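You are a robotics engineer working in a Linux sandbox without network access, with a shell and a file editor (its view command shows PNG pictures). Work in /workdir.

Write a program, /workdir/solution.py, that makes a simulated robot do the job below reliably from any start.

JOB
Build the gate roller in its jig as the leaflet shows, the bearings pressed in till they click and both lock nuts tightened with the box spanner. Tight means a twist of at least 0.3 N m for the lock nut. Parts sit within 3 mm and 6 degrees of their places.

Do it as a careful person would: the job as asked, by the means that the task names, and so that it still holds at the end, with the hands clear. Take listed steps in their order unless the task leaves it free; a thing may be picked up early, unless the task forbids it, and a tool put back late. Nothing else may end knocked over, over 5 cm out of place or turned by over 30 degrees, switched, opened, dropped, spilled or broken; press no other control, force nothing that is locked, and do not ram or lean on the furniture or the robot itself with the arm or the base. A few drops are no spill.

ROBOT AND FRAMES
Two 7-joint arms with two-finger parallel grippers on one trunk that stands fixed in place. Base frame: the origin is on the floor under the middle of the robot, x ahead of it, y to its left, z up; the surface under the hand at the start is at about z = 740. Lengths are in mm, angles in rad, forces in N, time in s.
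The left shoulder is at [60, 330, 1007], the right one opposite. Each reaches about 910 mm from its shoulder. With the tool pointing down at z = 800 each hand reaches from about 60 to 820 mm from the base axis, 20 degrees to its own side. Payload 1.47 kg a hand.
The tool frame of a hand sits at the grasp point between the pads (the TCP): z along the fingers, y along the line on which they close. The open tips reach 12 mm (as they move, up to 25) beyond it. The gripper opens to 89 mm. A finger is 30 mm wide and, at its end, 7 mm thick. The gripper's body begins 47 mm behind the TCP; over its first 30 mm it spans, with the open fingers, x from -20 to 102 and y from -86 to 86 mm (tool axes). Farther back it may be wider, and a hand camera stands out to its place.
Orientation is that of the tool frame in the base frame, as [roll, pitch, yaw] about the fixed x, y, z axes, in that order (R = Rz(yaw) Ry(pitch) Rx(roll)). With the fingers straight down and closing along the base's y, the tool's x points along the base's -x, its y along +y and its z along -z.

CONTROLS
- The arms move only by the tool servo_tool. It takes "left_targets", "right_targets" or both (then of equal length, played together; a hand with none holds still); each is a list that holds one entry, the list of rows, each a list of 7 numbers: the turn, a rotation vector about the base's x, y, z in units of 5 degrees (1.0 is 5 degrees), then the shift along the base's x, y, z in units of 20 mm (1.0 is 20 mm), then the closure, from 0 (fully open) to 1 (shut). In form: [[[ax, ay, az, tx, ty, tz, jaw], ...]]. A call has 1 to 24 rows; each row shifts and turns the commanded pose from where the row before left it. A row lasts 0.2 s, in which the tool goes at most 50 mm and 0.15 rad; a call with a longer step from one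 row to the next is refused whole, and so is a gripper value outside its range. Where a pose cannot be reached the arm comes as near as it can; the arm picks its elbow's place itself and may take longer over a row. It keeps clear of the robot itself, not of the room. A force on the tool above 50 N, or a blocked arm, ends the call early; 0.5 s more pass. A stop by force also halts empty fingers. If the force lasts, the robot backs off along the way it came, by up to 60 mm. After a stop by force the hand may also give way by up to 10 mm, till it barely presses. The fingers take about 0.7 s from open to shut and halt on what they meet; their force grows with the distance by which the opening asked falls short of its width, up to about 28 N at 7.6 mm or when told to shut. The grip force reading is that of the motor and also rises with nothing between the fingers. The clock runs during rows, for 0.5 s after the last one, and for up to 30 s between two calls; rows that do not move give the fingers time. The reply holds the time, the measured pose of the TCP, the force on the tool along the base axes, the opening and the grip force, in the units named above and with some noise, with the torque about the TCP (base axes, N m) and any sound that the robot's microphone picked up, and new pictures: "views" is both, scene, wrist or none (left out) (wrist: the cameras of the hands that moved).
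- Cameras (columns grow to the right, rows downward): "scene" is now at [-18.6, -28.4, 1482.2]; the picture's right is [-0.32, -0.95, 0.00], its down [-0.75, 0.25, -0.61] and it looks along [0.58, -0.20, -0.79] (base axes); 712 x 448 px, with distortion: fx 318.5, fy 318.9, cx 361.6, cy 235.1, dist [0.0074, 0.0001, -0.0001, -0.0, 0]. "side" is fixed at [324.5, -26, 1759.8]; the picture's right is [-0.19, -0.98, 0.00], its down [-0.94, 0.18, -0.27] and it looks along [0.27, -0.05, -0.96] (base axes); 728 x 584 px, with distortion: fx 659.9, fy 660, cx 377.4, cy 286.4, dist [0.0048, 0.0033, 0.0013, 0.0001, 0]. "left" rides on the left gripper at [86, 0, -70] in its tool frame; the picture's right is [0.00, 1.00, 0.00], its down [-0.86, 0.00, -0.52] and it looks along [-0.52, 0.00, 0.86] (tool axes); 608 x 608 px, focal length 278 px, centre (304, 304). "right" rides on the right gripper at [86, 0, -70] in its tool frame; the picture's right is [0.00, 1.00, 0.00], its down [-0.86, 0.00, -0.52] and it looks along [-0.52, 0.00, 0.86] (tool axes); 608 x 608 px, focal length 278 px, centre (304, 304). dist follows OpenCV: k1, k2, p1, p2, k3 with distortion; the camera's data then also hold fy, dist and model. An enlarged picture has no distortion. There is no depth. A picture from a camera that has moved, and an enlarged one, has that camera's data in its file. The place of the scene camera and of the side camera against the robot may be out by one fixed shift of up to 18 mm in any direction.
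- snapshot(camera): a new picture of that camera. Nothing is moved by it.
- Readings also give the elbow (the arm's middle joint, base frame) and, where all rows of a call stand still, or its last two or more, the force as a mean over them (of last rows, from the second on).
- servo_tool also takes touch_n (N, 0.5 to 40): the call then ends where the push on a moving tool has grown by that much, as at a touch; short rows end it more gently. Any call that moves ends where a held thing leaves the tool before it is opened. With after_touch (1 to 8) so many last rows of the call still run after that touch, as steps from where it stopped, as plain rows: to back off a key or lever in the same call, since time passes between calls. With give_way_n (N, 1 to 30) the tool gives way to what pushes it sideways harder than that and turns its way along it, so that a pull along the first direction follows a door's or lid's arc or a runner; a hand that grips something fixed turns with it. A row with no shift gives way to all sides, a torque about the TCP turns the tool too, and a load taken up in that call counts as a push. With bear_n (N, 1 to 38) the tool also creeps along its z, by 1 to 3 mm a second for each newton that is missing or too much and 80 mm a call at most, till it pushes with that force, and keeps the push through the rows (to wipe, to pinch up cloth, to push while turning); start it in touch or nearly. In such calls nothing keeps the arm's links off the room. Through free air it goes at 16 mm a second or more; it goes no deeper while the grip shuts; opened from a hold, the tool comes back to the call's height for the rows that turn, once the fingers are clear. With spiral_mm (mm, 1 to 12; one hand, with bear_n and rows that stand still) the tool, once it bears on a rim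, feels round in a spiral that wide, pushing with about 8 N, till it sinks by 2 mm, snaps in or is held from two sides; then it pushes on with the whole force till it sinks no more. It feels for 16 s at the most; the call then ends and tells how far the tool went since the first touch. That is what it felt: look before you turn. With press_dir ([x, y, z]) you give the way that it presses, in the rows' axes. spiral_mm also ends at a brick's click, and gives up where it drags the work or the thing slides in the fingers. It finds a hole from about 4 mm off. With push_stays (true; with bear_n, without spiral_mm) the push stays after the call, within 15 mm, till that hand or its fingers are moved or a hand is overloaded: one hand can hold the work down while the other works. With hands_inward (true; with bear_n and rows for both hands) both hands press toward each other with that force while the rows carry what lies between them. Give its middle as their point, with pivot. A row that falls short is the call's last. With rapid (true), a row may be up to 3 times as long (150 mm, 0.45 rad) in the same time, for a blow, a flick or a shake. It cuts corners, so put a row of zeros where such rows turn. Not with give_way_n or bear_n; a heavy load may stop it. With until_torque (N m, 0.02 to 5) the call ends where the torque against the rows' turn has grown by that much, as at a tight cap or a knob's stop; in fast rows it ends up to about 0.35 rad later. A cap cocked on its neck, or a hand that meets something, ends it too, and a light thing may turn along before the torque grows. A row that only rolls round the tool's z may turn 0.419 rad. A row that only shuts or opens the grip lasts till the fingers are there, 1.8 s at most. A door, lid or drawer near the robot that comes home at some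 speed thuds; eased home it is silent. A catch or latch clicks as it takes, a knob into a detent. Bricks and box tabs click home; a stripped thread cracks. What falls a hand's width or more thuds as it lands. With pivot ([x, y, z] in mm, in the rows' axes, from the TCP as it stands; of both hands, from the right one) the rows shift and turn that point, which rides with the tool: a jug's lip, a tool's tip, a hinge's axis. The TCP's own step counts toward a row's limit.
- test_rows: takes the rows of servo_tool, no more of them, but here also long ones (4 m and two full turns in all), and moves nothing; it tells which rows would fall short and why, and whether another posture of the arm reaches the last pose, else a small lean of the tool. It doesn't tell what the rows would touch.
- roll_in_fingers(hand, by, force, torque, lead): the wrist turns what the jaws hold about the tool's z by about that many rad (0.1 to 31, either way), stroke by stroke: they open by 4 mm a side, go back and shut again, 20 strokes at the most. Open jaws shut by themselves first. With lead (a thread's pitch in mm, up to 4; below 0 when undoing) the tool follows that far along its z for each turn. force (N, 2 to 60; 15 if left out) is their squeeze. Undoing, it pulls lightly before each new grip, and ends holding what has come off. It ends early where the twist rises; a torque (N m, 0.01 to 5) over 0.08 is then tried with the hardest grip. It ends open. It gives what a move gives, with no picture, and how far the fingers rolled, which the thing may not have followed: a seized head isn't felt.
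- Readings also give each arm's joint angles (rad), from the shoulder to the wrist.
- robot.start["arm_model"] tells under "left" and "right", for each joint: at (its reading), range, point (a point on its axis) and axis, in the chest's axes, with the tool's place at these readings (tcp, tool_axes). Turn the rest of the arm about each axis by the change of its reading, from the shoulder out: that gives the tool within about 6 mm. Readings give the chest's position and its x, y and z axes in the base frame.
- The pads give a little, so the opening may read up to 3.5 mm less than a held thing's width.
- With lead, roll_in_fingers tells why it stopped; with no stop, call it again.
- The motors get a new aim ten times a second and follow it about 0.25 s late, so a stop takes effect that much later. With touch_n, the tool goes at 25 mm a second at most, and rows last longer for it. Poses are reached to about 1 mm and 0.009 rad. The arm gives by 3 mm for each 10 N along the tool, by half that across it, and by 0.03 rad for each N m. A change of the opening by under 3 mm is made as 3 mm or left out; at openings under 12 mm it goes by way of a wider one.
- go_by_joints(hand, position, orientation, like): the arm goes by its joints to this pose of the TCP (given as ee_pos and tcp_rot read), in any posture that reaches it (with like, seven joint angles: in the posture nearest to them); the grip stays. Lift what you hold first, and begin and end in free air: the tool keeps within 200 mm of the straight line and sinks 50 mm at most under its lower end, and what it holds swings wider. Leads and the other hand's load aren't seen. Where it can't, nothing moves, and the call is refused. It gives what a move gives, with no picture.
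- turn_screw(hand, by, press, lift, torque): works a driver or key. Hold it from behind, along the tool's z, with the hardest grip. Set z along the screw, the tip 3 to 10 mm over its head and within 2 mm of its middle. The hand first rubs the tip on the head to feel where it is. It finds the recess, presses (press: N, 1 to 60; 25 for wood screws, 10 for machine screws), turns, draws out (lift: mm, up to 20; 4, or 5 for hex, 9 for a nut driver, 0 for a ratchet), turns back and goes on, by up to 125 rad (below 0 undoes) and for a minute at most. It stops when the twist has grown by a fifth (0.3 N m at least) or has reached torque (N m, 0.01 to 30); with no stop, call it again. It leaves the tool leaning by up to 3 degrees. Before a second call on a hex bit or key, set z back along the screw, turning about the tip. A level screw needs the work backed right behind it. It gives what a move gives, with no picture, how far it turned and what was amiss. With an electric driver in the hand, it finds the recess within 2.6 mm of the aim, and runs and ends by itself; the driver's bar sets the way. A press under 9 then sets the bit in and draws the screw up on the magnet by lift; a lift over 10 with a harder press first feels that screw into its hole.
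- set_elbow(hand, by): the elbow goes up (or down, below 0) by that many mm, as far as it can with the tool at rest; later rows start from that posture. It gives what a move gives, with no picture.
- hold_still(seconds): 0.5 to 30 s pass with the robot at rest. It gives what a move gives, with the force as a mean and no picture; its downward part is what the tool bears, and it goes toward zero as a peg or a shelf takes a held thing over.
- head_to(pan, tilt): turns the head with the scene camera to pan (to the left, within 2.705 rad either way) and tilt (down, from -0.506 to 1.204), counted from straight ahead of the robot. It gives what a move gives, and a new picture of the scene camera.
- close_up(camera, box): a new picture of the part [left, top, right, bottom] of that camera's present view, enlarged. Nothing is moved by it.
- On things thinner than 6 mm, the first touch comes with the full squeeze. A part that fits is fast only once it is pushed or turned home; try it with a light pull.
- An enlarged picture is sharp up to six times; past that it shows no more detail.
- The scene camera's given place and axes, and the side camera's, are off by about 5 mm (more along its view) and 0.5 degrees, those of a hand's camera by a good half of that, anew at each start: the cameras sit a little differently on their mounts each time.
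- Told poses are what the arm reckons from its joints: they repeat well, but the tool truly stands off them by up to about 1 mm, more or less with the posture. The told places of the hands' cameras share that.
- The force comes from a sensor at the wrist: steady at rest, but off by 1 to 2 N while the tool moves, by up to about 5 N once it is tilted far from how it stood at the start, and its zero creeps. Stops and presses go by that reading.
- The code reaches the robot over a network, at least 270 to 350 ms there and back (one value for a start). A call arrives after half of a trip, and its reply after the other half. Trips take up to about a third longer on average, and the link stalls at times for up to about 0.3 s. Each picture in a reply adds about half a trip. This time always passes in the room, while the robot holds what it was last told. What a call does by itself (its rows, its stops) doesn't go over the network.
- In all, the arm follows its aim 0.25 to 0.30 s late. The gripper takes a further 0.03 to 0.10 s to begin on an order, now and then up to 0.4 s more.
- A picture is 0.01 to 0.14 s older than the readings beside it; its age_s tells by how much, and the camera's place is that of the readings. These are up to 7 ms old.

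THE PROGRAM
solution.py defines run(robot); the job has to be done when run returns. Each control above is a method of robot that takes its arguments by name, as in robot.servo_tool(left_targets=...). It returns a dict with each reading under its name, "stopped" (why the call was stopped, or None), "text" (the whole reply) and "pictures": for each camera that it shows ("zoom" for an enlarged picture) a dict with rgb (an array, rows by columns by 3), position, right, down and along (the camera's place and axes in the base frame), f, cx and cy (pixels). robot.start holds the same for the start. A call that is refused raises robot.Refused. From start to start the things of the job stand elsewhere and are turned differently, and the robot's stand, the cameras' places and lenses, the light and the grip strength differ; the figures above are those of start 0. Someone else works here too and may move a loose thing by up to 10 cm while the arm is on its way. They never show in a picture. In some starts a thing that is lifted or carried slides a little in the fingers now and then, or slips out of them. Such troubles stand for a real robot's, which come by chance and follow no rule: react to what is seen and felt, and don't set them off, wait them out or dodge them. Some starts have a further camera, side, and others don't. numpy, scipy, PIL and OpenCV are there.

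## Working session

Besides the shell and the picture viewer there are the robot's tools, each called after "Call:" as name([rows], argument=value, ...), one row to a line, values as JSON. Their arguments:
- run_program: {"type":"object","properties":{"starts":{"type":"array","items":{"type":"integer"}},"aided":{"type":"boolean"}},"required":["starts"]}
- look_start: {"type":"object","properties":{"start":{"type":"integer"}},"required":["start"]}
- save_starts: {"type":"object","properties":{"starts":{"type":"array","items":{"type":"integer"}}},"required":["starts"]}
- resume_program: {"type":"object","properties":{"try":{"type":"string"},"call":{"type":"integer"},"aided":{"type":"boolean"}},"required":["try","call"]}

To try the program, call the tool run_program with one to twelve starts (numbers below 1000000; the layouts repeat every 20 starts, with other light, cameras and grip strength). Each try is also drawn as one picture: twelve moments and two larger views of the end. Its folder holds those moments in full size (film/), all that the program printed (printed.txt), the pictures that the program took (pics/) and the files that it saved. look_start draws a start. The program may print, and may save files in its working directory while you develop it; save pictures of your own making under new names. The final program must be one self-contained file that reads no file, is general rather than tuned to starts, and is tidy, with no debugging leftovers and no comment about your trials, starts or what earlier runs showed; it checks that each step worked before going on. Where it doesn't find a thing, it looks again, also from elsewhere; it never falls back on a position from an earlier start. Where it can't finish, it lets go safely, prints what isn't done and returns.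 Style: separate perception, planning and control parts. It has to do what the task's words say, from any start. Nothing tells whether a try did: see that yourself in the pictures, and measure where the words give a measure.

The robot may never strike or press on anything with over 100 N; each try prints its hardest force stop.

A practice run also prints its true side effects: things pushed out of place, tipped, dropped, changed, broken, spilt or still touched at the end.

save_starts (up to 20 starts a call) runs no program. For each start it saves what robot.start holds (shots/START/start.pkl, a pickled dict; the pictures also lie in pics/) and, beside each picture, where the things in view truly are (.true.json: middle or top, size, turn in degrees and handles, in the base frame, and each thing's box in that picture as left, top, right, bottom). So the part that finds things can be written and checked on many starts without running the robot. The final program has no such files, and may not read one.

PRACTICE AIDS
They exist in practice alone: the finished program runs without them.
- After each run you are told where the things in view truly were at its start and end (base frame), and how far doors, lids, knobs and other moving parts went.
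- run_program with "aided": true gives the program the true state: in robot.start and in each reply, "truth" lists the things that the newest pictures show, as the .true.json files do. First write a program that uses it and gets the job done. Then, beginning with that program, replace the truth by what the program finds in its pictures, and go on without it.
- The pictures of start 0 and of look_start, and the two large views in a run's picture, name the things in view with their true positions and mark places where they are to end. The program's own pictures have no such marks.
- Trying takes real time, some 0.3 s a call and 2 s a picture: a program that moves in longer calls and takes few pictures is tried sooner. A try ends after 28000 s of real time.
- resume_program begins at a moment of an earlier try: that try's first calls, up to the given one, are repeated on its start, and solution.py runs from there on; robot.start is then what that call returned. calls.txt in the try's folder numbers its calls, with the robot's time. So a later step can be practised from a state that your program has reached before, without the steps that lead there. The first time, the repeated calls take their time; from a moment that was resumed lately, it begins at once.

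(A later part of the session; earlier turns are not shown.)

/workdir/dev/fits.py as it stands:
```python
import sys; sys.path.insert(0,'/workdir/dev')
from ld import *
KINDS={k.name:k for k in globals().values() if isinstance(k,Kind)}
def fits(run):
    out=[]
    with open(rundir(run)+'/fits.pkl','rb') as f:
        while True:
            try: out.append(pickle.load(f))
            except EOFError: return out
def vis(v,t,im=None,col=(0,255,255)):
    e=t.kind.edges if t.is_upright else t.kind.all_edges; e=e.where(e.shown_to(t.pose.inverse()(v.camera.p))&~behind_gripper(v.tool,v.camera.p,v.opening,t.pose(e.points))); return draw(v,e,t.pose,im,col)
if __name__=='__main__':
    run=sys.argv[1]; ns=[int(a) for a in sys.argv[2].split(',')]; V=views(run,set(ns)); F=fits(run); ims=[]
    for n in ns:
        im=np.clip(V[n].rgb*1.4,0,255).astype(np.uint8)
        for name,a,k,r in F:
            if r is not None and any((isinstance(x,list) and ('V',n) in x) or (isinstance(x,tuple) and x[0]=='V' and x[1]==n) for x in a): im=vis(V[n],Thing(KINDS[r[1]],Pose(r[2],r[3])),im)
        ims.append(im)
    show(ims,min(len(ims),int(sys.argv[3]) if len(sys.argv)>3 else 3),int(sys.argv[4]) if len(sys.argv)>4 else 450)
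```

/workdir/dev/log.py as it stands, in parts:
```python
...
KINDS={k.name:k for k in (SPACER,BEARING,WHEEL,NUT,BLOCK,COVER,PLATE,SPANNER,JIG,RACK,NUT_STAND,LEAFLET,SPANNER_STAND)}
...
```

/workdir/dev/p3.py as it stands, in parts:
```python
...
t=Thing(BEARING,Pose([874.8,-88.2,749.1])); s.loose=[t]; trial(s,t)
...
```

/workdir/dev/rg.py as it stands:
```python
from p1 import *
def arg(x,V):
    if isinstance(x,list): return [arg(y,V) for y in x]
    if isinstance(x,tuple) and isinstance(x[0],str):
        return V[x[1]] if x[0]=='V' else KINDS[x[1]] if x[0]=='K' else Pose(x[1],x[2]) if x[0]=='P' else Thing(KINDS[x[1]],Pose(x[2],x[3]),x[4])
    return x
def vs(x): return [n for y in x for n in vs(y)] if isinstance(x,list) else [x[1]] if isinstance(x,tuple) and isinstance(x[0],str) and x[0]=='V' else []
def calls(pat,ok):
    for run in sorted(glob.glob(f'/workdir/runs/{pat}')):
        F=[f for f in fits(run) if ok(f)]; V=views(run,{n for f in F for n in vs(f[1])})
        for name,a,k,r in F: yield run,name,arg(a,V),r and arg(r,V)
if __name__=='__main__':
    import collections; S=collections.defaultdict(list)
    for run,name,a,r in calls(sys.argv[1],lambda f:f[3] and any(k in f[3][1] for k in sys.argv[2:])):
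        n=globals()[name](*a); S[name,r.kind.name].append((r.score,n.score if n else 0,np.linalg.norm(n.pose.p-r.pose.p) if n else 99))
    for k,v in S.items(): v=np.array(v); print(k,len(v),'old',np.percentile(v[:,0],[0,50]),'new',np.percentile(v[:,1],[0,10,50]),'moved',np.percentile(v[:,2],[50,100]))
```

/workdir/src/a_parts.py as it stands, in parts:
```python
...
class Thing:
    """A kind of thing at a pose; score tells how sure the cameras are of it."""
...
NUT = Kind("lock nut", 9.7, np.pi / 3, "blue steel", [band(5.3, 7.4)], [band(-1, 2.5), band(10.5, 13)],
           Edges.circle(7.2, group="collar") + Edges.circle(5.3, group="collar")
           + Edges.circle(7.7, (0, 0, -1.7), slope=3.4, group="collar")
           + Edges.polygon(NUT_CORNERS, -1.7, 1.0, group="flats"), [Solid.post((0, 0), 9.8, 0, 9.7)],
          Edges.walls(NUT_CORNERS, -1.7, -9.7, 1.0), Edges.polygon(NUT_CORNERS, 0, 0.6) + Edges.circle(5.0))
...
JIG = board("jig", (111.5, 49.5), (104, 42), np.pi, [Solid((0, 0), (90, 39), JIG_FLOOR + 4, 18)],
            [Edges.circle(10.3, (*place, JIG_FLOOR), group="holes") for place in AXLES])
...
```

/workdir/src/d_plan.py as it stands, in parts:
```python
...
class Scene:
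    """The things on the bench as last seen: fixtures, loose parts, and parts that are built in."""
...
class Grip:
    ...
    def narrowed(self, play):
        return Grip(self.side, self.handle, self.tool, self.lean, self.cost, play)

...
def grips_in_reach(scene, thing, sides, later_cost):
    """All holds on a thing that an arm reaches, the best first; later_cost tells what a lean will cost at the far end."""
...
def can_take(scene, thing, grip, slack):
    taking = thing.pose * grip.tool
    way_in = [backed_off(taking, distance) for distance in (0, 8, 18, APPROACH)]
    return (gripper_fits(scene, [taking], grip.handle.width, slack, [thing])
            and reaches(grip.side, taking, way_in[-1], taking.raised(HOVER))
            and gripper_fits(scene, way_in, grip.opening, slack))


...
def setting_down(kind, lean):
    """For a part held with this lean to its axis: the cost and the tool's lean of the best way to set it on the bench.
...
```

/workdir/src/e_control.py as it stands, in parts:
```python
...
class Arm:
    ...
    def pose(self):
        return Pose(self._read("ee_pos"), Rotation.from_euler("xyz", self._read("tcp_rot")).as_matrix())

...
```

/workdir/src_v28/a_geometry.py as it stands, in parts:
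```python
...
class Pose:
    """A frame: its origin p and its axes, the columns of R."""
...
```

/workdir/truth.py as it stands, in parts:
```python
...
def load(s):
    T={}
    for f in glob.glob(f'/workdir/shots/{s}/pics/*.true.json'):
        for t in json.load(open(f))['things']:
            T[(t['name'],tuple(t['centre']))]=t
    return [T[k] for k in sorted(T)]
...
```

Call:
run_program(starts=[229,231,232,233,234,235,236,237,238,239,240,245])

```text
start 229: the program ran to its end; ended at 1639 s after 666 calls; force stops 0; side effects: none; picture: runs/030_start229/film.png
truly, at the start (base frame, mm): axle plate middle [703.0, 27.0, 766.0], turned 109.0 degrees; stem block middle [438.0, 180.0, 754.0], turned 114.0 degrees; cover plate middle [685.0, 242.0, 766.0], turned -93.0 degrees; grooved wheel middle [749.0, 57.0, 749.0], turned 175.0 degrees; brass spacer middle [562.0, 140.0, 744.0], turned -171.0 degrees; brass spacer middle [741.0, -135.0, 744.0], turned -113.0 degrees; grooved wheel middle [598.0, -297.0, 749.0], turned -146.0 degrees; brass spacer middle [439.0, -13.0, 744.0], turned -170.0 degrees; brass spacer middle [466.0, 42.0, 744.0], turned 141.0 degrees; ball bearing middle [695.0, -325.0, 744.0], turned 162.0 degrees; lock nut middle [720.0, -200.0, 764.0], turned -90.0 degrees; ball bearing middle [401.0, -243.0, 744.0], turned -156.0 degrees; lock nut middle [720.0, -250.0, 764.0], turned -90.0 degrees; box spanner middle [550.0, 390.0, 808.0], turned 0.0 degrees
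truly, at the end (base frame, mm): axle plate middle [580.0, 1.0, 787.0], turned -90.0 degrees; stem block middle [561.0, 1.0, 785.0], turned -90.0 degrees; cover plate middle [580.0, 1.0, 801.0], turned -90.0 degrees; grooved wheel middle [594.0, 46.0, 780.0], turned 174.0 degrees; brass spacer middle [594.0, 46.0, 793.0], turned -95.0 degrees; brass spacer middle [594.0, 46.0, 775.0], turned -116.0 degrees; grooved wheel middle [593.0, -44.0, 780.0], turned -72.0 degrees; brass spacer middle [593.0, -44.0, 793.0], turned 175.0 degrees; brass spacer middle [593.0, -45.0, 775.0], turned 140.0 degrees; ball bearing middle [593.0, -44.0, 784.0], turned -165.0 degrees; lock nut middle [593.0, -44.0, 807.0], turned -111.0 degrees; ball bearing middle [594.0, 46.0, 784.0], turned -140.0 degrees; lock nut middle [594.0, 46.0, 808.0], turned -77.0 degrees; box spanner middle [550.0, 391.0, 808.0], turned 0.0 degrees
Setback: the right arm was stopped: stopped in row 13 (right hand): the held thing left the tool; the commanded pose is now the measured one
Setback: the spanner does not go over the nut
The gate roller is built and both lock nuts are tight.

start 231: the program ran to its end; ended at 1264 s after 551 calls; force stops 0; side effects: none; picture: runs/030_start231/film.png
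truly, at the start (base frame, mm): axle plate middle [610.0, 267.0, 778.0], turned 24.0 degrees; stem block middle [389.0, 50.0, 754.0], turned -96.0 degrees; cover plate middle [761.0, 237.0, 766.0], turned -95.0 degrees; grooved wheel middle [750.0, -109.0, 749.0], turned 44.0 degrees; brass spacer middle [512.0, 30.0, 744.0], turned -136.0 degrees; brass spacer middle [829.0, -361.0, 744.0], turned -169.0 degrees; grooved wheel middle [517.0, -158.0, 749.0], turned 83.0 degrees; brass spacer middle [736.0, 99.0, 744.0], turned -136.0 degrees; brass spacer middle [680.0, -397.0, 744.0], turned -58.0 degrees; ball bearing middle [622.0, -328.0, 744.0], turned -81.0 degrees; lock nut middle [762.0, -216.0, 756.0], turned -94.0 degrees; ball bearing middle [702.0, -319.0, 744.0], turned -125.0 degrees; lock nut middle [770.0, -250.0, 764.0], turned -90.0 degrees; box spanner middle [600.0, 390.0, 808.0], turned 0.0 degrees
truly, at the end (base frame, mm): 
Setback: the fingers missed the brass spacer
Setback: the right arm was stopped: stopped in row 7 (right hand): the held thing left the tool; the commanded pose is now the measured one
Setback: the right arm was stopped: stopped in row 11 (right hand): the held thing left the tool; the commanded pose is now the measured one
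Setback: the left arm was stopped: stopped in row 6 (left hand): the held thing left the tool; the commanded pose is now the measured one
Setback: the right arm was stopped: stopped in row 12 (right hand): the held thing left the tool; the commanded pose is now the measured one
Setback: there is no way to take the lock nut
Setback: there is no way to take the lock nut
Setback: there is no way to take the lock nut
Setback: there is no way to take the lock nut
Setback: there is no way to take the lock nut
Setback: there is no way to take the lock nut
Setback: there is no way to take the lock nut
Setback: there is no way to take the lock nut
Setback: there is no way to take the lock nut
Setback: there is no way to take the lock nut
Setback: there is no way to take the lock nut
Setback: there is no way to take the lock nut
Setback: there is no way to take the lock nut
Setback: there is no way to take the lock nut
Setback: there is no way to take the lock nut
Stopped: several attempts did not help.
Not done: build in the lock nut, build in the lock nut, tighten the first lock nut, tighten the second lock nut, put the spanner back, check the work.

start 232: the program ran to its end; ended at 1559 s after 646 calls; force stops 0; side effects: none; picture: runs/030_start232/film.png
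truly, at the start (base frame, mm): axle plate middle [500.0, 99.0, 766.0], turned -111.0 degrees; stem block middle [756.0, 64.0, 754.0], turned -170.0 degrees; cover plate middle [761.0, 290.0, 766.0], turned -90.0 degrees; grooved wheel middle [514.0, -303.0, 749.0], turned -68.0 degrees; brass spacer middle [452.0, -61.0, 744.0], turned -59.0 degrees; brass spacer middle [528.0, -81.0, 744.0], turned 117.0 degrees; grooved wheel middle [457.0, -165.0, 749.0], turned 29.0 degrees; brass spacer middle [560.0, 19.0, 744.0], turned -83.0 degrees; brass spacer middle [544.0, -186.0, 744.0], turned 60.0 degrees; ball bearing middle [611.0, -363.0, 744.0], turned 53.0 degrees; lock nut middle [772.0, -165.0, 760.0], turned -90.0 degrees; ball bearing middle [775.0, -39.0, 744.0], turned -120.0 degrees; lock nut middle [770.0, -200.0, 764.0], turned -90.0 degrees
truly, at the end (base frame, mm): axle plate middle [630.0, 50.0, 787.0], turned -91.0 degrees; stem block middle [612.0, 50.0, 785.0], turned -90.0 degrees; cover plate middle [630.0, 50.0, 801.0], turned -90.0 degrees; grooved wheel middle [644.0, 5.0, 780.0], turned -24.0 degrees; brass spacer middle [644.0, 6.0, 775.0], turned -62.0 degrees; brass spacer middle [645.0, 95.0, 793.0], turned 141.0 degrees; grooved wheel middle [644.0, 95.0, 780.0], turned 29.0 degrees; brass spacer middle [643.0, 5.0, 793.0], turned -129.0 degrees; brass spacer middle [644.0, 95.0, 775.0], turned 90.0 degrees; ball bearing middle [644.0, 95.0, 784.0], turned 84.0 degrees; lock nut middle [644.0, 5.0, 807.0], turned 174.0 degrees; ball bearing middle [644.0, 5.0, 784.0], turned -77.0 degrees; lock nut middle [644.0, 95.0, 808.0], turned -63.0 degrees; box spanner middle [599.0, 440.0, 808.0], turned 0.0 degrees
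The gate roller is built and both lock nuts are tight.

start 233: the program ran to its end; ended at 1743 s after 711 calls; force stops 0; side effects: none; picture: runs/030_start233/film.png
truly, at the start (base frame, mm): axle plate middle [487.0, 227.0, 766.0], turned -94.0 degrees; stem block middle [850.0, 106.0, 754.0], turned -13.0 degrees; cover plate middle [761.0, 190.0, 766.0], turned -90.0 degrees; grooved wheel middle [759.0, -33.0, 749.0], turned -30.0 degrees; brass spacer middle [792.0, -112.0, 744.0], turned 154.0 degrees; brass spacer middle [649.0, -307.0, 744.0], turned 51.0 degrees; grooved wheel middle [718.0, -506.0, 749.0], turned 39.0 degrees; brass spacer middle [602.0, -289.0, 744.0], turned 103.0 degrees; brass spacer middle [478.0, 8.0, 744.0], turned -120.0 degrees; ball bearing middle [710.0, -188.0, 744.0], turned 121.0 degrees; lock nut middle [770.0, -250.0, 764.0], turned -90.0 degrees; ball bearing middle [380.0, -140.0, 744.0], turned 72.0 degrees; lock nut middle [769.0, -286.0, 760.0], turned -89.0 degrees; box spanner middle [600.0, 340.0, 808.0], turned 0.0 degrees
truly, at the end (base frame, mm): axle plate middle [630.0, -50.0, 787.0], turned -91.0 degrees; stem block middle [612.0, -50.0, 785.0], turned -90.0 degrees; cover plate middle [630.0, -50.0, 801.0], turned -90.0 degrees; grooved wheel middle [643.0, -95.0, 780.0], turned -1.0 degrees; brass spacer middle [644.0, -5.0, 775.0], turned 157.0 degrees; brass spacer middle [643.0, -95.0, 793.0], turned 65.0 degrees; grooved wheel middle [644.0, -5.0, 780.0], turned 99.0 degrees; brass spacer middle [643.0, -95.0, 775.0], turned 118.0 degrees; brass spacer middle [644.0, -5.0, 793.0], turned -104.0 degrees; ball bearing middle [644.0, -5.0, 784.0], turned 134.0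 degrees; lock nut middle [644.0, -5.0, 808.0], turned -120.0 degrees; ball bearing middle [643.0, -95.0, 784.0], turned 59.0 degrees; lock nut middle [644.0, -95.0, 807.0], turned 167.0 degrees; box spanner middle [599.0, 340.0, 808.0], turned 0.0 degrees
Setback: the brass spacer is no longer where it was
The gate roller is built and both lock nuts are tight.

start 234: the program ran to its end; ended at 1659 s after 663 calls; force stops 0; side effects: none; picture: runs/030_start234/film.png
truly, at the start (base frame, mm): axle plate middle [728.0, 52.0, 769.0], turned -84.0 degrees; stem block middle [383.0, 170.0, 754.0], turned 12.0 degrees; cover plate middle [709.0, 237.0, 766.0], turned -88.0 degrees; grooved wheel middle [643.0, -255.0, 749.0], turned 98.0 degrees; brass spacer middle [799.0, -18.0, 744.0], turned 15.0 degrees; grooved wheel middle [572.0, -356.0, 749.0], turned -46.0 degrees; brass spacer middle [573.0, -225.0, 744.0], turned -111.0 degrees; brass spacer middle [423.0, -94.0, 744.0], turned 44.0 degrees; ball bearing middle [433.0, -18.0, 744.0], turned -152.0 degrees; lock nut middle [707.0, -215.0, 756.0], turned -88.0 degrees; ball bearing middle [733.0, -57.0, 744.0], turned 84.0 degrees; lock nut middle [720.0, -250.0, 764.0], turned -90.0 degrees; box spanner middle [550.0, 390.0, 808.0], turned 0.0 degrees
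truly, at the end (base frame, mm): axle plate middle [580.0, 0.0, 787.0], turned -91.0 degrees; stem block middle [562.0, 0.0, 785.0], turned -90.0 degrees; cover plate middle [580.0, 0.0, 801.0], turned -90.0 degrees; grooved wheel middle [594.0, -46.0, 780.0], turned 143.0 degrees; brass spacer middle [593.0, -46.0, 793.0], turned 70.0 degrees; brass spacer middle [595.0, 45.0, 775.0], turned 9.0 degrees; grooved wheel middle [595.0, 44.0, 780.0], turned -22.0 degrees; brass spacer middle [594.0, -46.0, 775.0], turned -95.0 degrees; brass spacer middle [595.0, 45.0, 793.0], turned 52.0 degrees; ball bearing middle [594.0, -46.0, 784.0], turned -165.0 degrees; lock nut middle [594.0, 44.0, 808.0], turned -75.0 degrees; ball bearing middle [595.0, 44.0, 784.0], turned 104.0 degrees; lock nut middle [594.0, -46.0, 807.0], turned -126.0 degrees; box spanner middle [549.0, 390.0, 808.0], turned 0.0 degrees
Setback: the grooved wheel is no longer where it was
The gate roller is built and both lock nuts are tight.

start 235: the program ran to its end; ended at 1655 s after 673 calls; force stops 0; side effects: none; picture: runs/030_start235/film.png
truly, at the start (base frame, mm): axle plate middle [722.0, 125.0, 766.0], turned -91.0 degrees; stem block middle [398.0, 329.0, 754.0], turned 100.0 degrees; cover plate middle [709.0, 386.0, 766.0], turned -94.0 degrees; grooved wheel middle [424.0, 165.0, 749.0], turned -19.0 degrees; brass spacer middle [740.0, -320.0, 744.0], turned 15.0 degrees; brass spacer middle [839.0, -48.0, 744.0], turned 128.0 degrees; grooved wheel middle [502.0, -175.0, 749.0], turned 45.0 degrees; brass spacer middle [827.0, -132.0, 744.0], turned 27.0 degrees; brass spacer middle [641.0, -226.0, 744.0], turned -151.0 degrees; ball bearing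 middle [580.0, -24.0, 744.0], turned -130.0 degrees; lock nut middle [720.0, -50.0, 764.0], turned -90.0 degrees; ball bearing middle [656.0, -128.0, 744.0], turned 11.0 degrees; lock nut middle [720.0, -100.0, 764.0], turned -90.0 degrees; box spanner middle [550.0, 540.0, 808.0], turned 0.0 degrees
truly, at the end (base frame, mm): axle plate middle [580.0, 150.0, 787.0], turned -91.0 degrees; stem block middle [561.0, 150.0, 785.0], turned -90.0 degrees; cover plate middle [580.0, 150.0, 801.0], turned -90.0 degrees; grooved wheel middle [595.0, 195.0, 780.0], turned -30.0 degrees; brass spacer middle [594.0, 195.0, 775.0], turned 67.0 degrees; brass spacer middle [594.0, 195.0, 793.0], turned 152.0 degrees; grooved wheel middle [594.0, 105.0, 780.0], turned 75.0 degrees; brass spacer middle [593.0, 105.0, 775.0], turned 26.0 degrees; brass spacer middle [593.0, 105.0, 793.0], turned -121.0 degrees; ball bearing middle [594.0, 105.0, 784.0], turned -116.0 degrees; lock nut middle [594.0, 105.0, 807.0], turned -133.0 degrees; ball bearing middle [595.0, 195.0, 784.0], turned 39.0 degrees; lock nut middle [594.0, 195.0, 808.0], turned -44.0 degrees; box spanner middle [549.0, 540.0, 808.0], turned 0.0 degrees
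Setback: the left arm was stopped: stopped in row 8 (left hand): the held thing left the tool; the commanded pose is now the measured one
Setback: the brass spacer has slipped
The gate roller is built and both lock nuts are tight.

start 236: the program ran to its end; ended at 1581 s after 648 calls; force stops 0; side effects: none; picture: runs/030_start236/film.png
truly, at the start (base frame, mm): axle plate middle [460.0, 51.0, 770.0], turned 170.0 degrees; stem block middle [456.0, 325.0, 754.0], turned 26.0 degrees; cover plate middle [711.0, 290.0, 766.0], turned -90.0 degrees; grooved wheel middle [484.0, -102.0, 749.0], turned 57.0 degrees; brass spacer middle [741.0, -22.0, 744.0], turned -40.0 degrees; brass spacer middle [592.0, -154.0, 744.0], turned 109.0 degrees; grooved wheel middle [709.0, 109.0, 749.0], turned 164.0 degrees; brass spacer middle [698.0, -76.0, 744.0], turned 128.0 degrees; brass spacer middle [797.0, -323.0, 744.0], turned 156.0 degrees; ball bearing middle [512.0, -216.0, 744.0], turned 2.0 degrees; lock nut middle [720.0, -150.0, 764.0], turned -90.0 degrees; ball bearing middle [680.0, -401.0, 744.0], turned 43.0 degrees; lock nut middle [721.0, -185.0, 760.0], turned -97.0 degrees; box spanner middle [550.0, 440.0, 808.0], turned 0.0 degrees
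truly, at the end (base frame, mm): axle plate middle [580.0, 50.0, 787.0], turned -91.0 degrees; stem block middle [562.0, 50.0, 785.0], turned -90.0 degrees; cover plate middle [580.0, 50.0, 801.0], turned -90.0 degrees; grooved wheel middle [594.0, 5.0, 780.0], turned 71.0 degrees; brass spacer middle [595.0, 95.0, 793.0], turned -24.0 degrees; brass spacer middle [594.0, 5.0, 793.0], turned 124.0 degrees; grooved wheel middle [594.0, 95.0, 780.0], turned 133.0 degrees; brass spacer middle [594.0, 5.0, 775.0], turned 142.0 degrees; brass spacer middle [594.0, 95.0, 775.0], turned -158.0 degrees; ball bearing middle [594.0, 5.0, 784.0], turned 14.0 degrees; lock nut middle [594.0, 95.0, 808.0], turned -41.0 degrees; ball bearing middle [594.0, 95.0, 784.0], turned 89.0 degrees; lock nut middle [594.0, 5.0, 807.0], turned -122.0 degrees; box spanner middle [549.0, 440.0, 808.0], turned 0.0 degrees
The gate roller is built and both lock nuts are tight.

start 237: the program ran to its end; ended at 1586 s after 617 calls; force stops 0; side effects: none; picture: runs/030_start237/film.png
truly, at the start (base frame, mm): axle plate middle [727.0, 153.0, 766.0], turned -107.0 degrees; stem block middle [833.0, 259.0, 754.0], turned -3.0 degrees; cover plate middle [687.0, 339.0, 766.0], turned -86.0 degrees; grooved wheel middle [592.0, -58.0, 749.0], turned -86.0 degrees; brass spacer middle [411.0, 115.0, 744.0], turned -180.0 degrees; brass spacer middle [678.0, 19.0, 744.0], turned -175.0 degrees; grooved wheel middle [747.0, 38.0, 749.0], turned -161.0 degrees; brass spacer middle [661.0, 164.0, 744.0], turned 167.0 degrees; brass spacer middle [453.0, -24.0, 744.0], turned -135.0 degrees; ball bearing middle [452.0, -126.0, 744.0], turned 74.0 degrees; lock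 nut middle [720.0, -100.0, 764.0], turned -90.0 degrees; ball bearing middle [456.0, -188.0, 744.0], turned -79.0 degrees; lock nut middle [720.0, -150.0, 764.0], turned -90.0 degrees; box spanner middle [550.0, 490.0, 808.0], turned 0.0 degrees
truly, at the end (base frame, mm): axle plate middle [580.0, 100.0, 787.0], turned -91.0 degrees; stem block middle [562.0, 100.0, 785.0], turned -90.0 degrees; cover plate middle [580.0, 100.0, 801.0], turned -90.0 degrees; grooved wheel middle [594.0, 54.0, 780.0], turned -87.0 degrees; brass spacer middle [594.0, 144.0, 775.0], turned -167.0 degrees; brass spacer middle [593.0, 54.0, 793.0], turned -177.0 degrees; grooved wheel middle [594.0, 144.0, 780.0], turned -148.0 degrees; brass spacer middle [594.0, 145.0, 793.0], turned 167.0 degrees; brass spacer middle [594.0, 54.0, 775.0], turned -150.0 degrees; ball bearing middle [594.0, 54.0, 784.0], turned 71.0 degrees; lock nut middle [593.0, 54.0, 807.0], turned -113.0 degrees; ball bearing middle [594.0, 144.0, 784.0], turned -50.0 degrees; lock nut middle [594.0, 144.0, 808.0], turned -43.0 degrees; box spanner middle [549.0, 490.0, 808.0], turned 0.0 degrees
The gate roller is built and both lock nuts are tight.

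start 238: the program ran to its end; ended at 1654 s after 620 calls; force stops 0; side effects: none; picture: runs/030_start238/film.png
truly, at the start (base frame, mm): axle plate middle [494.0, 295.0, 766.0], turned -12.0 degrees; stem block middle [720.0, 44.0, 754.0], turned -120.0 degrees; cover plate middle [712.0, 337.0, 766.0], turned -90.0 degrees; grooved wheel middle [533.0, -345.0, 749.0], turned -51.0 degrees; brass spacer middle [506.0, -44.0, 744.0], turned -67.0 degrees; brass spacer middle [664.0, -230.0, 744.0], turned 62.0 degrees; grooved wheel middle [400.0, -92.0, 749.0], turned -136.0 degrees; brass spacer middle [668.0, -184.0, 744.0], turned -18.0 degrees; brass spacer middle [782.0, -229.0, 744.0], turned 55.0 degrees; ball bearing middle [496.0, -168.0, 744.0], turned 50.0 degrees; lock nut middle [720.0, -100.0, 764.0], turned -90.0 degrees; ball bearing middle [634.0, -75.0, 744.0], turned 161.0 degrees; lock nut middle [722.0, -135.0, 760.0], turned -92.0 degrees
truly, at the end (base frame, mm): axle plate middle [580.0, 100.0, 787.0], turned -91.0 degrees; stem block middle [562.0, 101.0, 785.0], turned -90.0 degrees; cover plate middle [580.0, 100.0, 801.0], turned -90.0 degrees; grooved wheel middle [593.0, 56.0, 780.0], turned -6.0 degrees; brass spacer middle [593.0, 56.0, 793.0], turned -69.0 degrees; brass spacer middle [594.0, 56.0, 775.0], turned 84.0 degrees; grooved wheel middle [595.0, 146.0, 780.0], turned -120.0 degrees; brass spacer middle [595.0, 145.0, 793.0], turned 13.0 degrees; brass spacer middle [594.0, 146.0, 775.0], turned 86.0 degrees; ball bearing middle [595.0, 146.0, 784.0], turned 81.0 degrees; lock nut middle [594.0, 55.0, 807.0], turned -129.0 degrees; ball bearing middle [593.0, 56.0, 784.0], turned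 163.0 degrees; lock nut middle [594.0, 145.0, 808.0], turned -120.0 degrees; box spanner middle [550.0, 491.0, 808.0], turned 1.0 degrees
The gate roller is built and both lock nuts are tight.

start 239: the program ran to its end; ended at 1568 s after 620 calls; force stops 0; side effects: none; picture: runs/030_start239/film.png
truly, at the start (base frame, mm): axle plate middle [653.0, 57.0, 770.0], turned -90.0 degrees; stem block middle [387.0, 11.0, 754.0], turned -128.0 degrees; cover plate middle [711.0, 340.0, 766.0], turned -90.0 degrees; grooved wheel middle [660.0, -59.0, 749.0], turned 61.0 degrees; brass spacer middle [493.0, 7.0, 744.0], turned -38.0 degrees; brass spacer middle [450.0, 133.0, 744.0], turned -65.0 degrees; grooved wheel middle [629.0, -224.0, 749.0], turned 12.0 degrees; brass spacer middle [726.0, -287.0, 744.0], turned 11.0 degrees; brass spacer middle [492.0, -267.0, 744.0], turned -16.0 degrees; ball bearing middle [457.0, -88.0, 744.0], turned 150.0 degrees; lock nut middle [720.0, -100.0, 764.0], turned -90.0 degrees; ball bearing middle [797.0, -223.0, 744.0], turned -167.0 degrees; lock nut middle [719.0, -151.0, 764.0], turned -95.0 degrees; box spanner middle [550.0, 490.0, 808.0], turned 0.0 degrees
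truly, at the end (base frame, mm): axle plate middle [580.0, 100.0, 787.0], turned -91.0 degrees; stem block middle [562.0, 101.0, 785.0], turned -90.0 degrees; cover plate middle [580.0, 100.0, 801.0], turned -90.0 degrees; grooved wheel middle [594.0, 55.0, 780.0], turned 90.0 degrees; brass spacer middle [594.0, 145.0, 793.0], turned -24.0 degrees; brass spacer middle [595.0, 145.0, 775.0], turned -51.0 degrees; grooved wheel middle [595.0, 145.0, 780.0], turned 41.0 degrees; brass spacer middle [594.0, 55.0, 775.0], turned 52.0 degrees; brass spacer middle [593.0, 56.0, 793.0], turned 8.0 degrees; ball bearing middle [594.0, 55.0, 784.0], turned 149.0 degrees; lock nut middle [594.0, 55.0, 807.0], turned -124.0 degrees; ball bearing middle [595.0, 145.0, 784.0], turned -144.0 degrees; lock nut middle [594.0, 145.0, 808.0], turned -70.0 degrees; box spanner middle [550.0, 490.0, 808.0], turned 0.0 degrees
Setback: the brass spacer is no longer where it was
The gate roller is built and both lock nuts are tight.

start 240: the program ran to its end; ended at 1762 s after 703 calls; force stops 0; side effects: none; picture: runs/030_start240/film.png
truly, at the start (base frame, mm): axle plate middle [522.0, 20.0, 780.0], turned -40.0 degrees; stem block middle [546.0, 145.0, 754.0], turned -76.0 degrees; cover plate middle [725.0, 240.0, 766.0], turned -91.0 degrees; grooved wheel middle [537.0, -4.0, 749.0], turned 123.0 degrees; brass spacer middle [679.0, -312.0, 744.0], turned -115.0 degrees; brass spacer middle [592.0, -400.0, 744.0], turned 17.0 degrees; grooved wheel middle [738.0, -101.0, 749.0], turned -93.0 degrees; brass spacer middle [826.0, -99.0, 744.0], turned -172.0 degrees; brass spacer middle [629.0, -191.0, 744.0], turned -102.0 degrees; ball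 bearing middle [487.0, -314.0, 744.0], turned 168.0 degrees; lock nut middle [764.0, -215.0, 760.0], turned -95.0 degrees; ball bearing middle [536.0, -194.0, 744.0], turned 123.0 degrees; lock nut middle [770.0, -250.0, 764.0], turned -90.0 degrees; box spanner middle [600.0, 390.0, 808.0], turned 0.0 degrees
truly, at the end (base frame, mm): axle plate middle [630.0, 0.0, 787.0], turned -91.0 degrees; stem block middle [612.0, 0.0, 785.0], turned -90.0 degrees; cover plate middle [630.0, 0.0, 801.0], turned -90.0 degrees; grooved wheel middle [644.0, -45.0, 780.0], turned 138.0 degrees; brass spacer middle [645.0, 45.0, 793.0], turned -84.0 degrees; brass spacer middle [644.0, 45.0, 775.0], turned 52.0 degrees; grooved wheel middle [644.0, 45.0, 780.0], turned -79.0 degrees; brass spacer middle [644.0, -45.0, 775.0], turned -159.0 degrees; brass spacer middle [644.0, -45.0, 793.0], turned -83.0 degrees; ball bearing middle [644.0, -45.0, 784.0], turned -162.0 degrees; lock nut middle [644.0, 45.0, 808.0], turned 43.0 degrees; ball bearing middle [644.0, 45.0, 784.0], turned 134.0 degrees; lock nut middle [644.0, -45.0, 807.0], turned -113.0 degrees; box spanner middle [599.0, 390.0, 808.0], turned 0.0 degrees
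The gate roller is built and both lock nuts are tight.

start 245: the program ran to its end; ended at 1586 s after 635 calls; force stops 0; side effects: none; picture: runs/030_start245/film.png
truly, at the start (base frame, mm): axle plate middle [697.0, 104.0, 775.0], turned 27.0 degrees; stem block middle [474.0, 272.0, 754.0], turned -59.0 degrees; cover plate middle [710.0, 338.0, 766.0], turned -90.0 degrees; grooved wheel middle [414.0, 52.0, 749.0], turned 142.0 degrees; brass spacer middle [491.0, -276.0, 744.0], turned 40.0 degrees; brass spacer middle [685.0, -5.0, 744.0], turned -105.0 degrees; grooved wheel middle [595.0, -235.0, 749.0], turned -50.0 degrees; brass spacer middle [636.0, -313.0, 744.0], turned 173.0 degrees; brass spacer middle [760.0, -24.0, 744.0], turned -135.0 degrees; ball bearing middle [839.0, -224.0, 744.0], turned 39.0 degrees; lock nut middle [720.0, -100.0, 764.0], turned -90.0 degrees; ball bearing middle [586.0, -68.0, 744.0], turned -120.0 degrees; lock nut middle [707.0, -134.0, 756.0], turned -88.0 degrees
truly, at the end (base frame, mm): axle plate middle [580.0, 100.0, 787.0], turned -91.0 degrees; stem block middle [562.0, 100.0, 785.0], turned -90.0 degrees; cover plate middle [580.0, 99.0, 801.0], turned -90.0 degrees; grooved wheel middle [594.0, 55.0, 780.0], turned 157.0 degrees; brass spacer middle [594.0, 145.0, 793.0], turned 84.0 degrees; brass spacer middle [593.0, 54.0, 793.0], turned -106.0 degrees; grooved wheel middle [595.0, 144.0, 780.0], turned -7.0 degrees; brass spacer middle [594.0, 54.0, 775.0], turned -158.0 degrees; brass spacer middle [594.0, 144.0, 775.0], turned -120.0 degrees; ball bearing middle [595.0, 144.0, 784.0], turned 66.0 degrees; lock nut middle [594.0, 54.0, 807.0], turned -132.0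 degrees; ball bearing middle [594.0, 55.0, 784.0], turned -120.0 degrees; lock nut middle [594.0, 144.0, 808.0], turned -59.0 degrees; box spanner middle [550.0, 490.0, 808.0], turned 0.0 degrees
Setback: the grooved wheel is no longer where it was
The gate roller is built and both lock nuts are tight.
```

```bash
cd /workdir; grep -n "DONE" runs/030_start231/log.txt | tail -2; awk '/DONE build in the cover/{f=1} f' runs/030_start231/log.txt | cut -c1-260 | head -50
```

```text
200:[c388 v97] DONE build in the stem block
214:[c415 v104] DONE build in the cover plate
[c415 v104] DONE build in the cover plate
[c416 v104] STATE 6
[c420 v106] inspect <lock nut [ 760.8 -214.4  764. ] y0.0 t0.0 s0.81> <lock nut [ 761.41 -215.91  761.67] y55.4 t0.3 s0.84>
[c420 v106] height None
[c420 v106] None
[c420 v106] handy <grip right w17 <[-1.41  0.   20.74] y0.0 t22.9> lean 0.4 c5.93 goal None>
[c424 v107] hover 0.82 [ 0.16 -0.08  0.  ]
[c429 v107] down [0.44 0.42 0.89]
[c430 v107] shut 16.8 [-0.5  0.1  0.1]
[c431 v107] aside <[399.12  49.78 771.43] y2.3 t22.7> <lock nut [-7.58 -0.18 20.38] y-0.0 t157.3 s1.00>
[c432 v107]   > servo_tool {} stopped in row 12 (right hand): the held thing left the tool  <[599.  -99.5 850.7] y31.5 t22.4> [ 0.2  0.  -0.2] [0.   0.   0.01] 0.0
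[c432 v107] SETBACK the right arm was stopped: stopped in row 12 (right hand): the held thing left the tool; the commanded pose is now the measured one
[c437 v109] inspect <lock nut [599.65 -99.24 761.64] y0.0 t0.0 s1.00> None
[c445 v113] new []
[c445 v113] spots [array([ 622.15, -121.74,  750.8 ])]
[c451 v116] search <lock nut [ 622.83 -121.81  738.14] y-55.6 t178.4 s0.69> 0.56
[c451 v116] height None
[c451 v116] None
[c451 v116] handy None
[c451 v116] shove None
[c451 v116] SETBACK there is no way to take the lock nut
[c458 v119] search <lock nut [ 622.9  -121.9   737.81] y4.6 t178.6 s0.67> 0.56
[c458 v119] inspect <lock nut [ 622.83 -121.81  738.14] y-55.6 t178.4 s0.69> <lock nut [ 622.9  -121.9   737.81] y4.6 t178.6 s0.67>
[c458 v119] height None
[c458 v119] None
[c458 v119] handy None
[c458 v119] shove None
[c458 v119] SETBACK there is no way to take the lock nut
[c465 v122] search <lock nut [ 622.6  -121.84  737.57] y4.6 t178.1 s0.66> 0.56
[c465 v122] inspect <lock nut [ 622.9  -121.9   737.81] y4.6 t178.6 s0.67> <lock nut [ 622.6  -121.84  737.57] y4.6 t178.1 s0.66>
[c465 v122] height None
[c465 v122] None
[c465 v122] handy None
[c465 v122] shove None
[c465 v122] SETBACK there is no way to take the lock nut
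[c472 v125] search <lock nut [ 622.94 -121.57  738.3 ] y-115.3 t179.2 s0.68> 0.56
[c472 v125] inspect <lock nut [ 622.6  -121.84  737.57] y4.6 t178.1 s0.66> <lock nut [ 622.94 -121.57  738.3 ] y-115.3 t179.2 s0.68>
[c472 v125] height None
[c472 v125] None
[c472 v125] handy None
[c472 v125] shove None
[c472 v125] SETBACK there is no way to take the lock nut
[c479 v128] search <lock nut [ 622.91 -121.74  738.23] y64.6 t178.8 s0.70> 0.56
[c479 v128] inspect <lock nut [ 622.94 -121.57  738.3 ] y-115.3 t179.2 s0.68> <lock nut [ 622.91 -121.74  738.23] y64.6 t178.8 s0.70>
[c479 v128] height None
[c479 v128] None
[c479 v128] handy None
[c479 v128] shove None
[c479 v128] SETBACK there is no way to take the lock nut
[c486 v131] search <lock nut [ 622.97 -121.74  738.15] y64.5 t178.6 s0.70> 0.56
```

View /workdir/runs/030_start231/film.png

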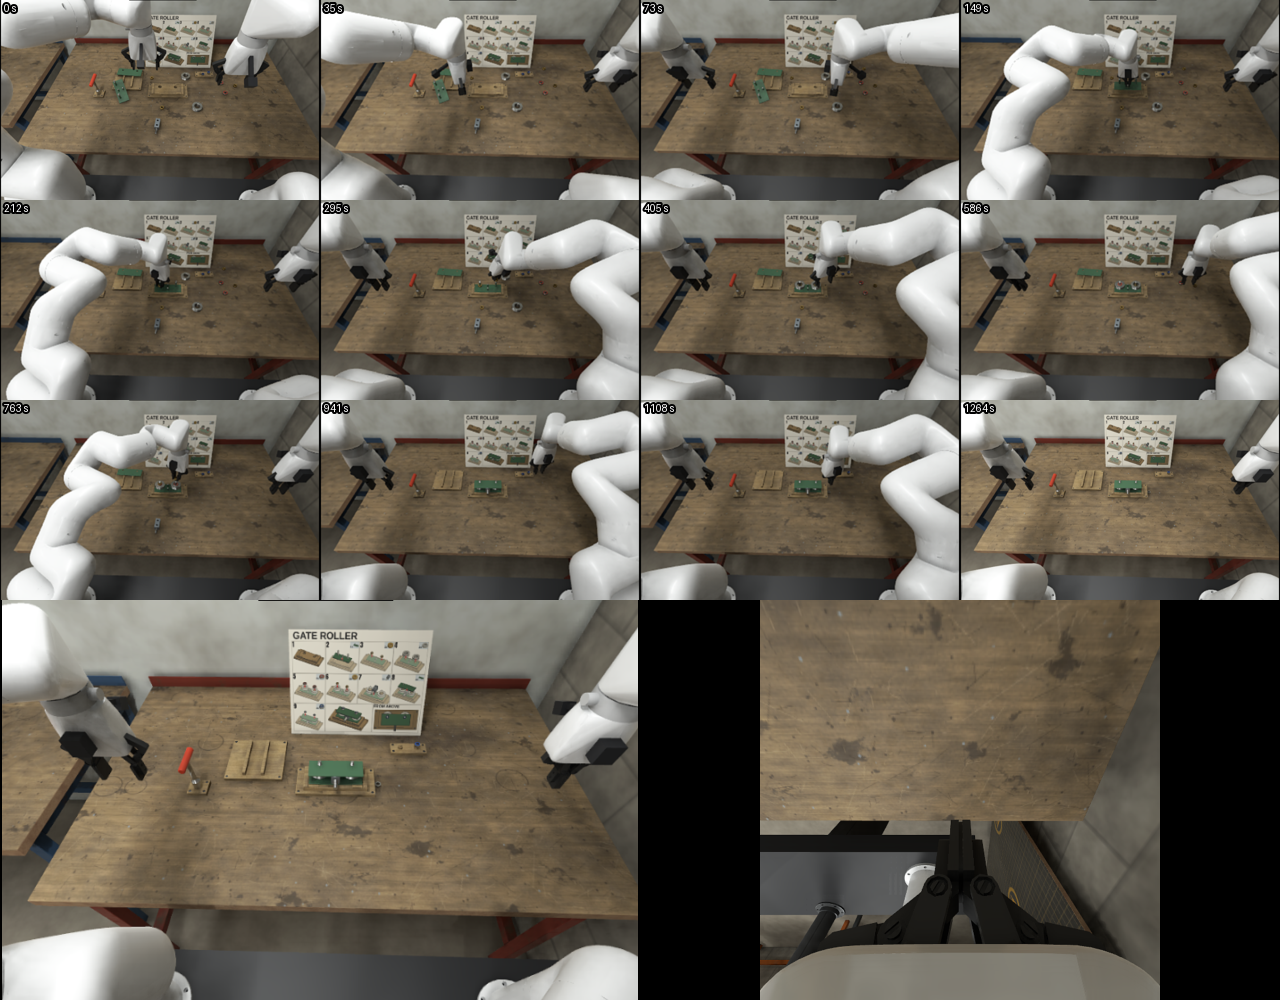

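```bash
cd /workdir/dev && cat p1.py p3.py; cat > b4.py <<'EOF'
from rg import *
import time
d=pickle.load(open('/workdir/runs/030_start231/state_6.pkl','rb')); T=lambda t:Thing(KINDS[t[0]],Pose(t[1],t[2]),t[3])
S=Scene(); S.fixtures={KINDS[t[0]]:T(t) for t in d['f']}; S.built=[T(t) for t in d['b']]
print(S.fixtures[JIG].pose.p,S.fixtures[JIG].pose.yaw)
N=[arg(f[3],None) for f in fits('/workdir/runs/030_start231') if f[0]=='search_pose' and f[3] and 'nut' in f[3][1]]
for n in N[:2]:
    S.loose=[n]; t=time.time()
    G=grips_in_reach(S,n,['right','left'],lambda lean:setting_down(NUT,lean)[0]); print(len(G),time.time()-t)
    ok=[(i,g.side,g.handle.width,g.lean,round(g.cost,1)) for i,g in enumerate(G) if can_take(S,n,g.narrowed(5),0.5)]
    print(len(ok),ok[:8],time.time()-t)
EOF
python3 b4.py
```

```text
import sys; sys.path.insert(0,'/workdir/dev')
from fits import *
import re,time
Thing.__repr__=lambda t:f"<{t.kind.name} {t.pose.p} y{np.degrees(t.pose.yaw):.1f} t{np.degrees(t.pose.tilt):.1f} s{t.score:.2f}>"
Pose.__repr__=lambda t:f"<{t.p} y{np.degrees(t.yaw):.1f} t{np.degrees(t.tilt):.1f}>"
Grip.__repr__=lambda g:f"<grip {g.side} w{g.handle.width} {g.tool} lean {g.lean} c{g.cost:.2f} goal {g.goal}>"
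def state(path):
    d=pickle.load(open(path,'rb')); T=lambda t:t and Thing(KINDS[t[0]],Pose(t[1],t[2]),t[3]); s=Scene()
    s.fixtures={KINDS[t[0]]:T(t) for t in d['f']}; s.loose=[T(t) for t in d['l']]; s.built=[T(t) for t in d['b']]; return s
def from_log(run):
    s=Scene()
    for l in open(run+'/log.txt'):
        m=re.match(r'\[c\d+ v13\] <([a-z ]+) \[(.*)\] y(\S+)',l)
        if m:
            t=Thing(KINDS[m[1]],Pose.level([float(x) for x in m[2].split()],np.radians(float(m[3]))))
            if t.kind in BOARDS+(LEAFLET,): s.fixtures[t.kind]=t
            else: s.loose.append(t)
    return s
def last(run,kind):
    r=[f[3] for f in fits(run) if f[0]=='measure' and f[3] and f[3][1]==kind.name][-1]; return Thing(kind,Pose(r[2],r[3]))
def swap(s,t):
    s.loose=[o for o in s.loose if not(o.kind is t.kind and flat_distance(o.pose.p,t.pose.p)<20)]+[t]
def trial(s,t):
    t0=time.time(); g=grip_for_bench(s,t,sorted(SIGNS,key=lambda x:x!=nearest_side(t.pose.p))); t1=time.time()
    if g is None: print(t,None,round(t1-t0,1)); return
    s.loose.remove(t); h=bench_pose(s,g.side,Thing(t.kind,g.tool.inverse()),g.handle.width)
    print(t,g,'take',t.pose*g.tool,'put',h,'->',h and h*g.tool.inverse(),h and (h*g.tool.inverse()).R[2,2].round(2),round(t1-t0,1),round(time.time()-t1,1))
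if __name__=='__main__':
    r='/workdir/runs/017_start203'; s=state(r+'/state_11.pkl'); t=last(r,NUT); swap(s,t)
    t0=time.time(); print(grip_for_seat(s,t,seats_on(s.built[0])[-1],['right','left'],True),time.time()-t0); trial(s,t)
    r='/workdir/runs/017_start204'; s=from_log(r); t=last(r,PLATE); swap(s,t)
    t0=time.time(); print(grip_for_seat(s,t,Seat(PLATE,s.fixtures[JIG],Pose([0,0,19]),8,2*np.pi),['right','left']),time.time()-t0); trial(s,t)
from p1 import *
s=state('/workdir/runs/028_start210/state_12.pkl'); s.loose=[]
t=Thing(BEARING,Pose([874.8,-88.2,749.1])); s.loose=[t]; trial(s,t)
L=s.fixtures[LEAFLET].pose
for kind in (SPACER,BEARING,NUT):
  for gap in (2,12,30):
    row=''
    places=[(x,-kind.radius-gap) for x in (-200,-130,-60,0,60,130,200)]+[(sg*(213+kind.radius+gap),y) for sg in (1,-1) for y in (0,30)]
    t0=time.time()
    for x,y in places:
        t=Thing(kind,Pose([*L([x,y,0])[:2],740+kind.height])); s.loose=[t]; sides=sorted(SIGNS,key=lambda x:x!=nearest_side(t.pose.p))
        g=grip_for_bench(s,t,sides)
        row+=('G' if g.opening-g.handle.width>5.1 else 'n') if g else 's' if shove_poses(s,sides[0],t) else '-'
    print(kind.name,gap,row[:7],row[7:],round((time.time()-t0)/11,1))
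[629.36   0.25 751.94] -1.5695957164467362
10560 0.35866785049438477
50 [(5596, 'right', 19.6, np.float64(-3.1), np.float64(43.3)), (6124, 'right', 19.6, np.float64(-3.1), np.float64(43.7)), (6208, 'right', 19.6, np.float64(3.1), np.float64(43.8)), (6212, 'right', 19.6, np.float64(-3.1), np.float64(43.8)), (6471, 'right', 19.6, np.float64(-3.1), np.float64(43.9)), (6747, 'right', 19.6, np.float64(3.1), np.float64(44.2)), (6752, 'right', 19.6, np.float64(-3.1), np.float64(44.2)), (6774, 'right', 19.6, np.float64(-3.1), np.float64(44.2))] 13.774165391921997
10594 0.36330223083496094
41 [(5607, 'right', 19.6, np.float64(-3.1), np.float64(43.3)), (6132, 'right', 19.6, np.float64(-3.1), np.float64(43.7)), (6169, 'right', 19.6, np.float64(3.1), np.float64(43.7)), (6221, 'right', 19.6, np.float64(-3.1), np.float64(43.8)), (6714, 'right', 19.6, np.float64(3.1), np.float64(44.1)), (6759, 'right', 19.6, np.float64(-3.1), np.float64(44.2)), (6786, 'right', 19.6, np.float64(-3.1), np.float64(44.2)), (6788, 'right', 19.6, np.float64(3.1), np.float64(44.2))] 11.191131830215454
```

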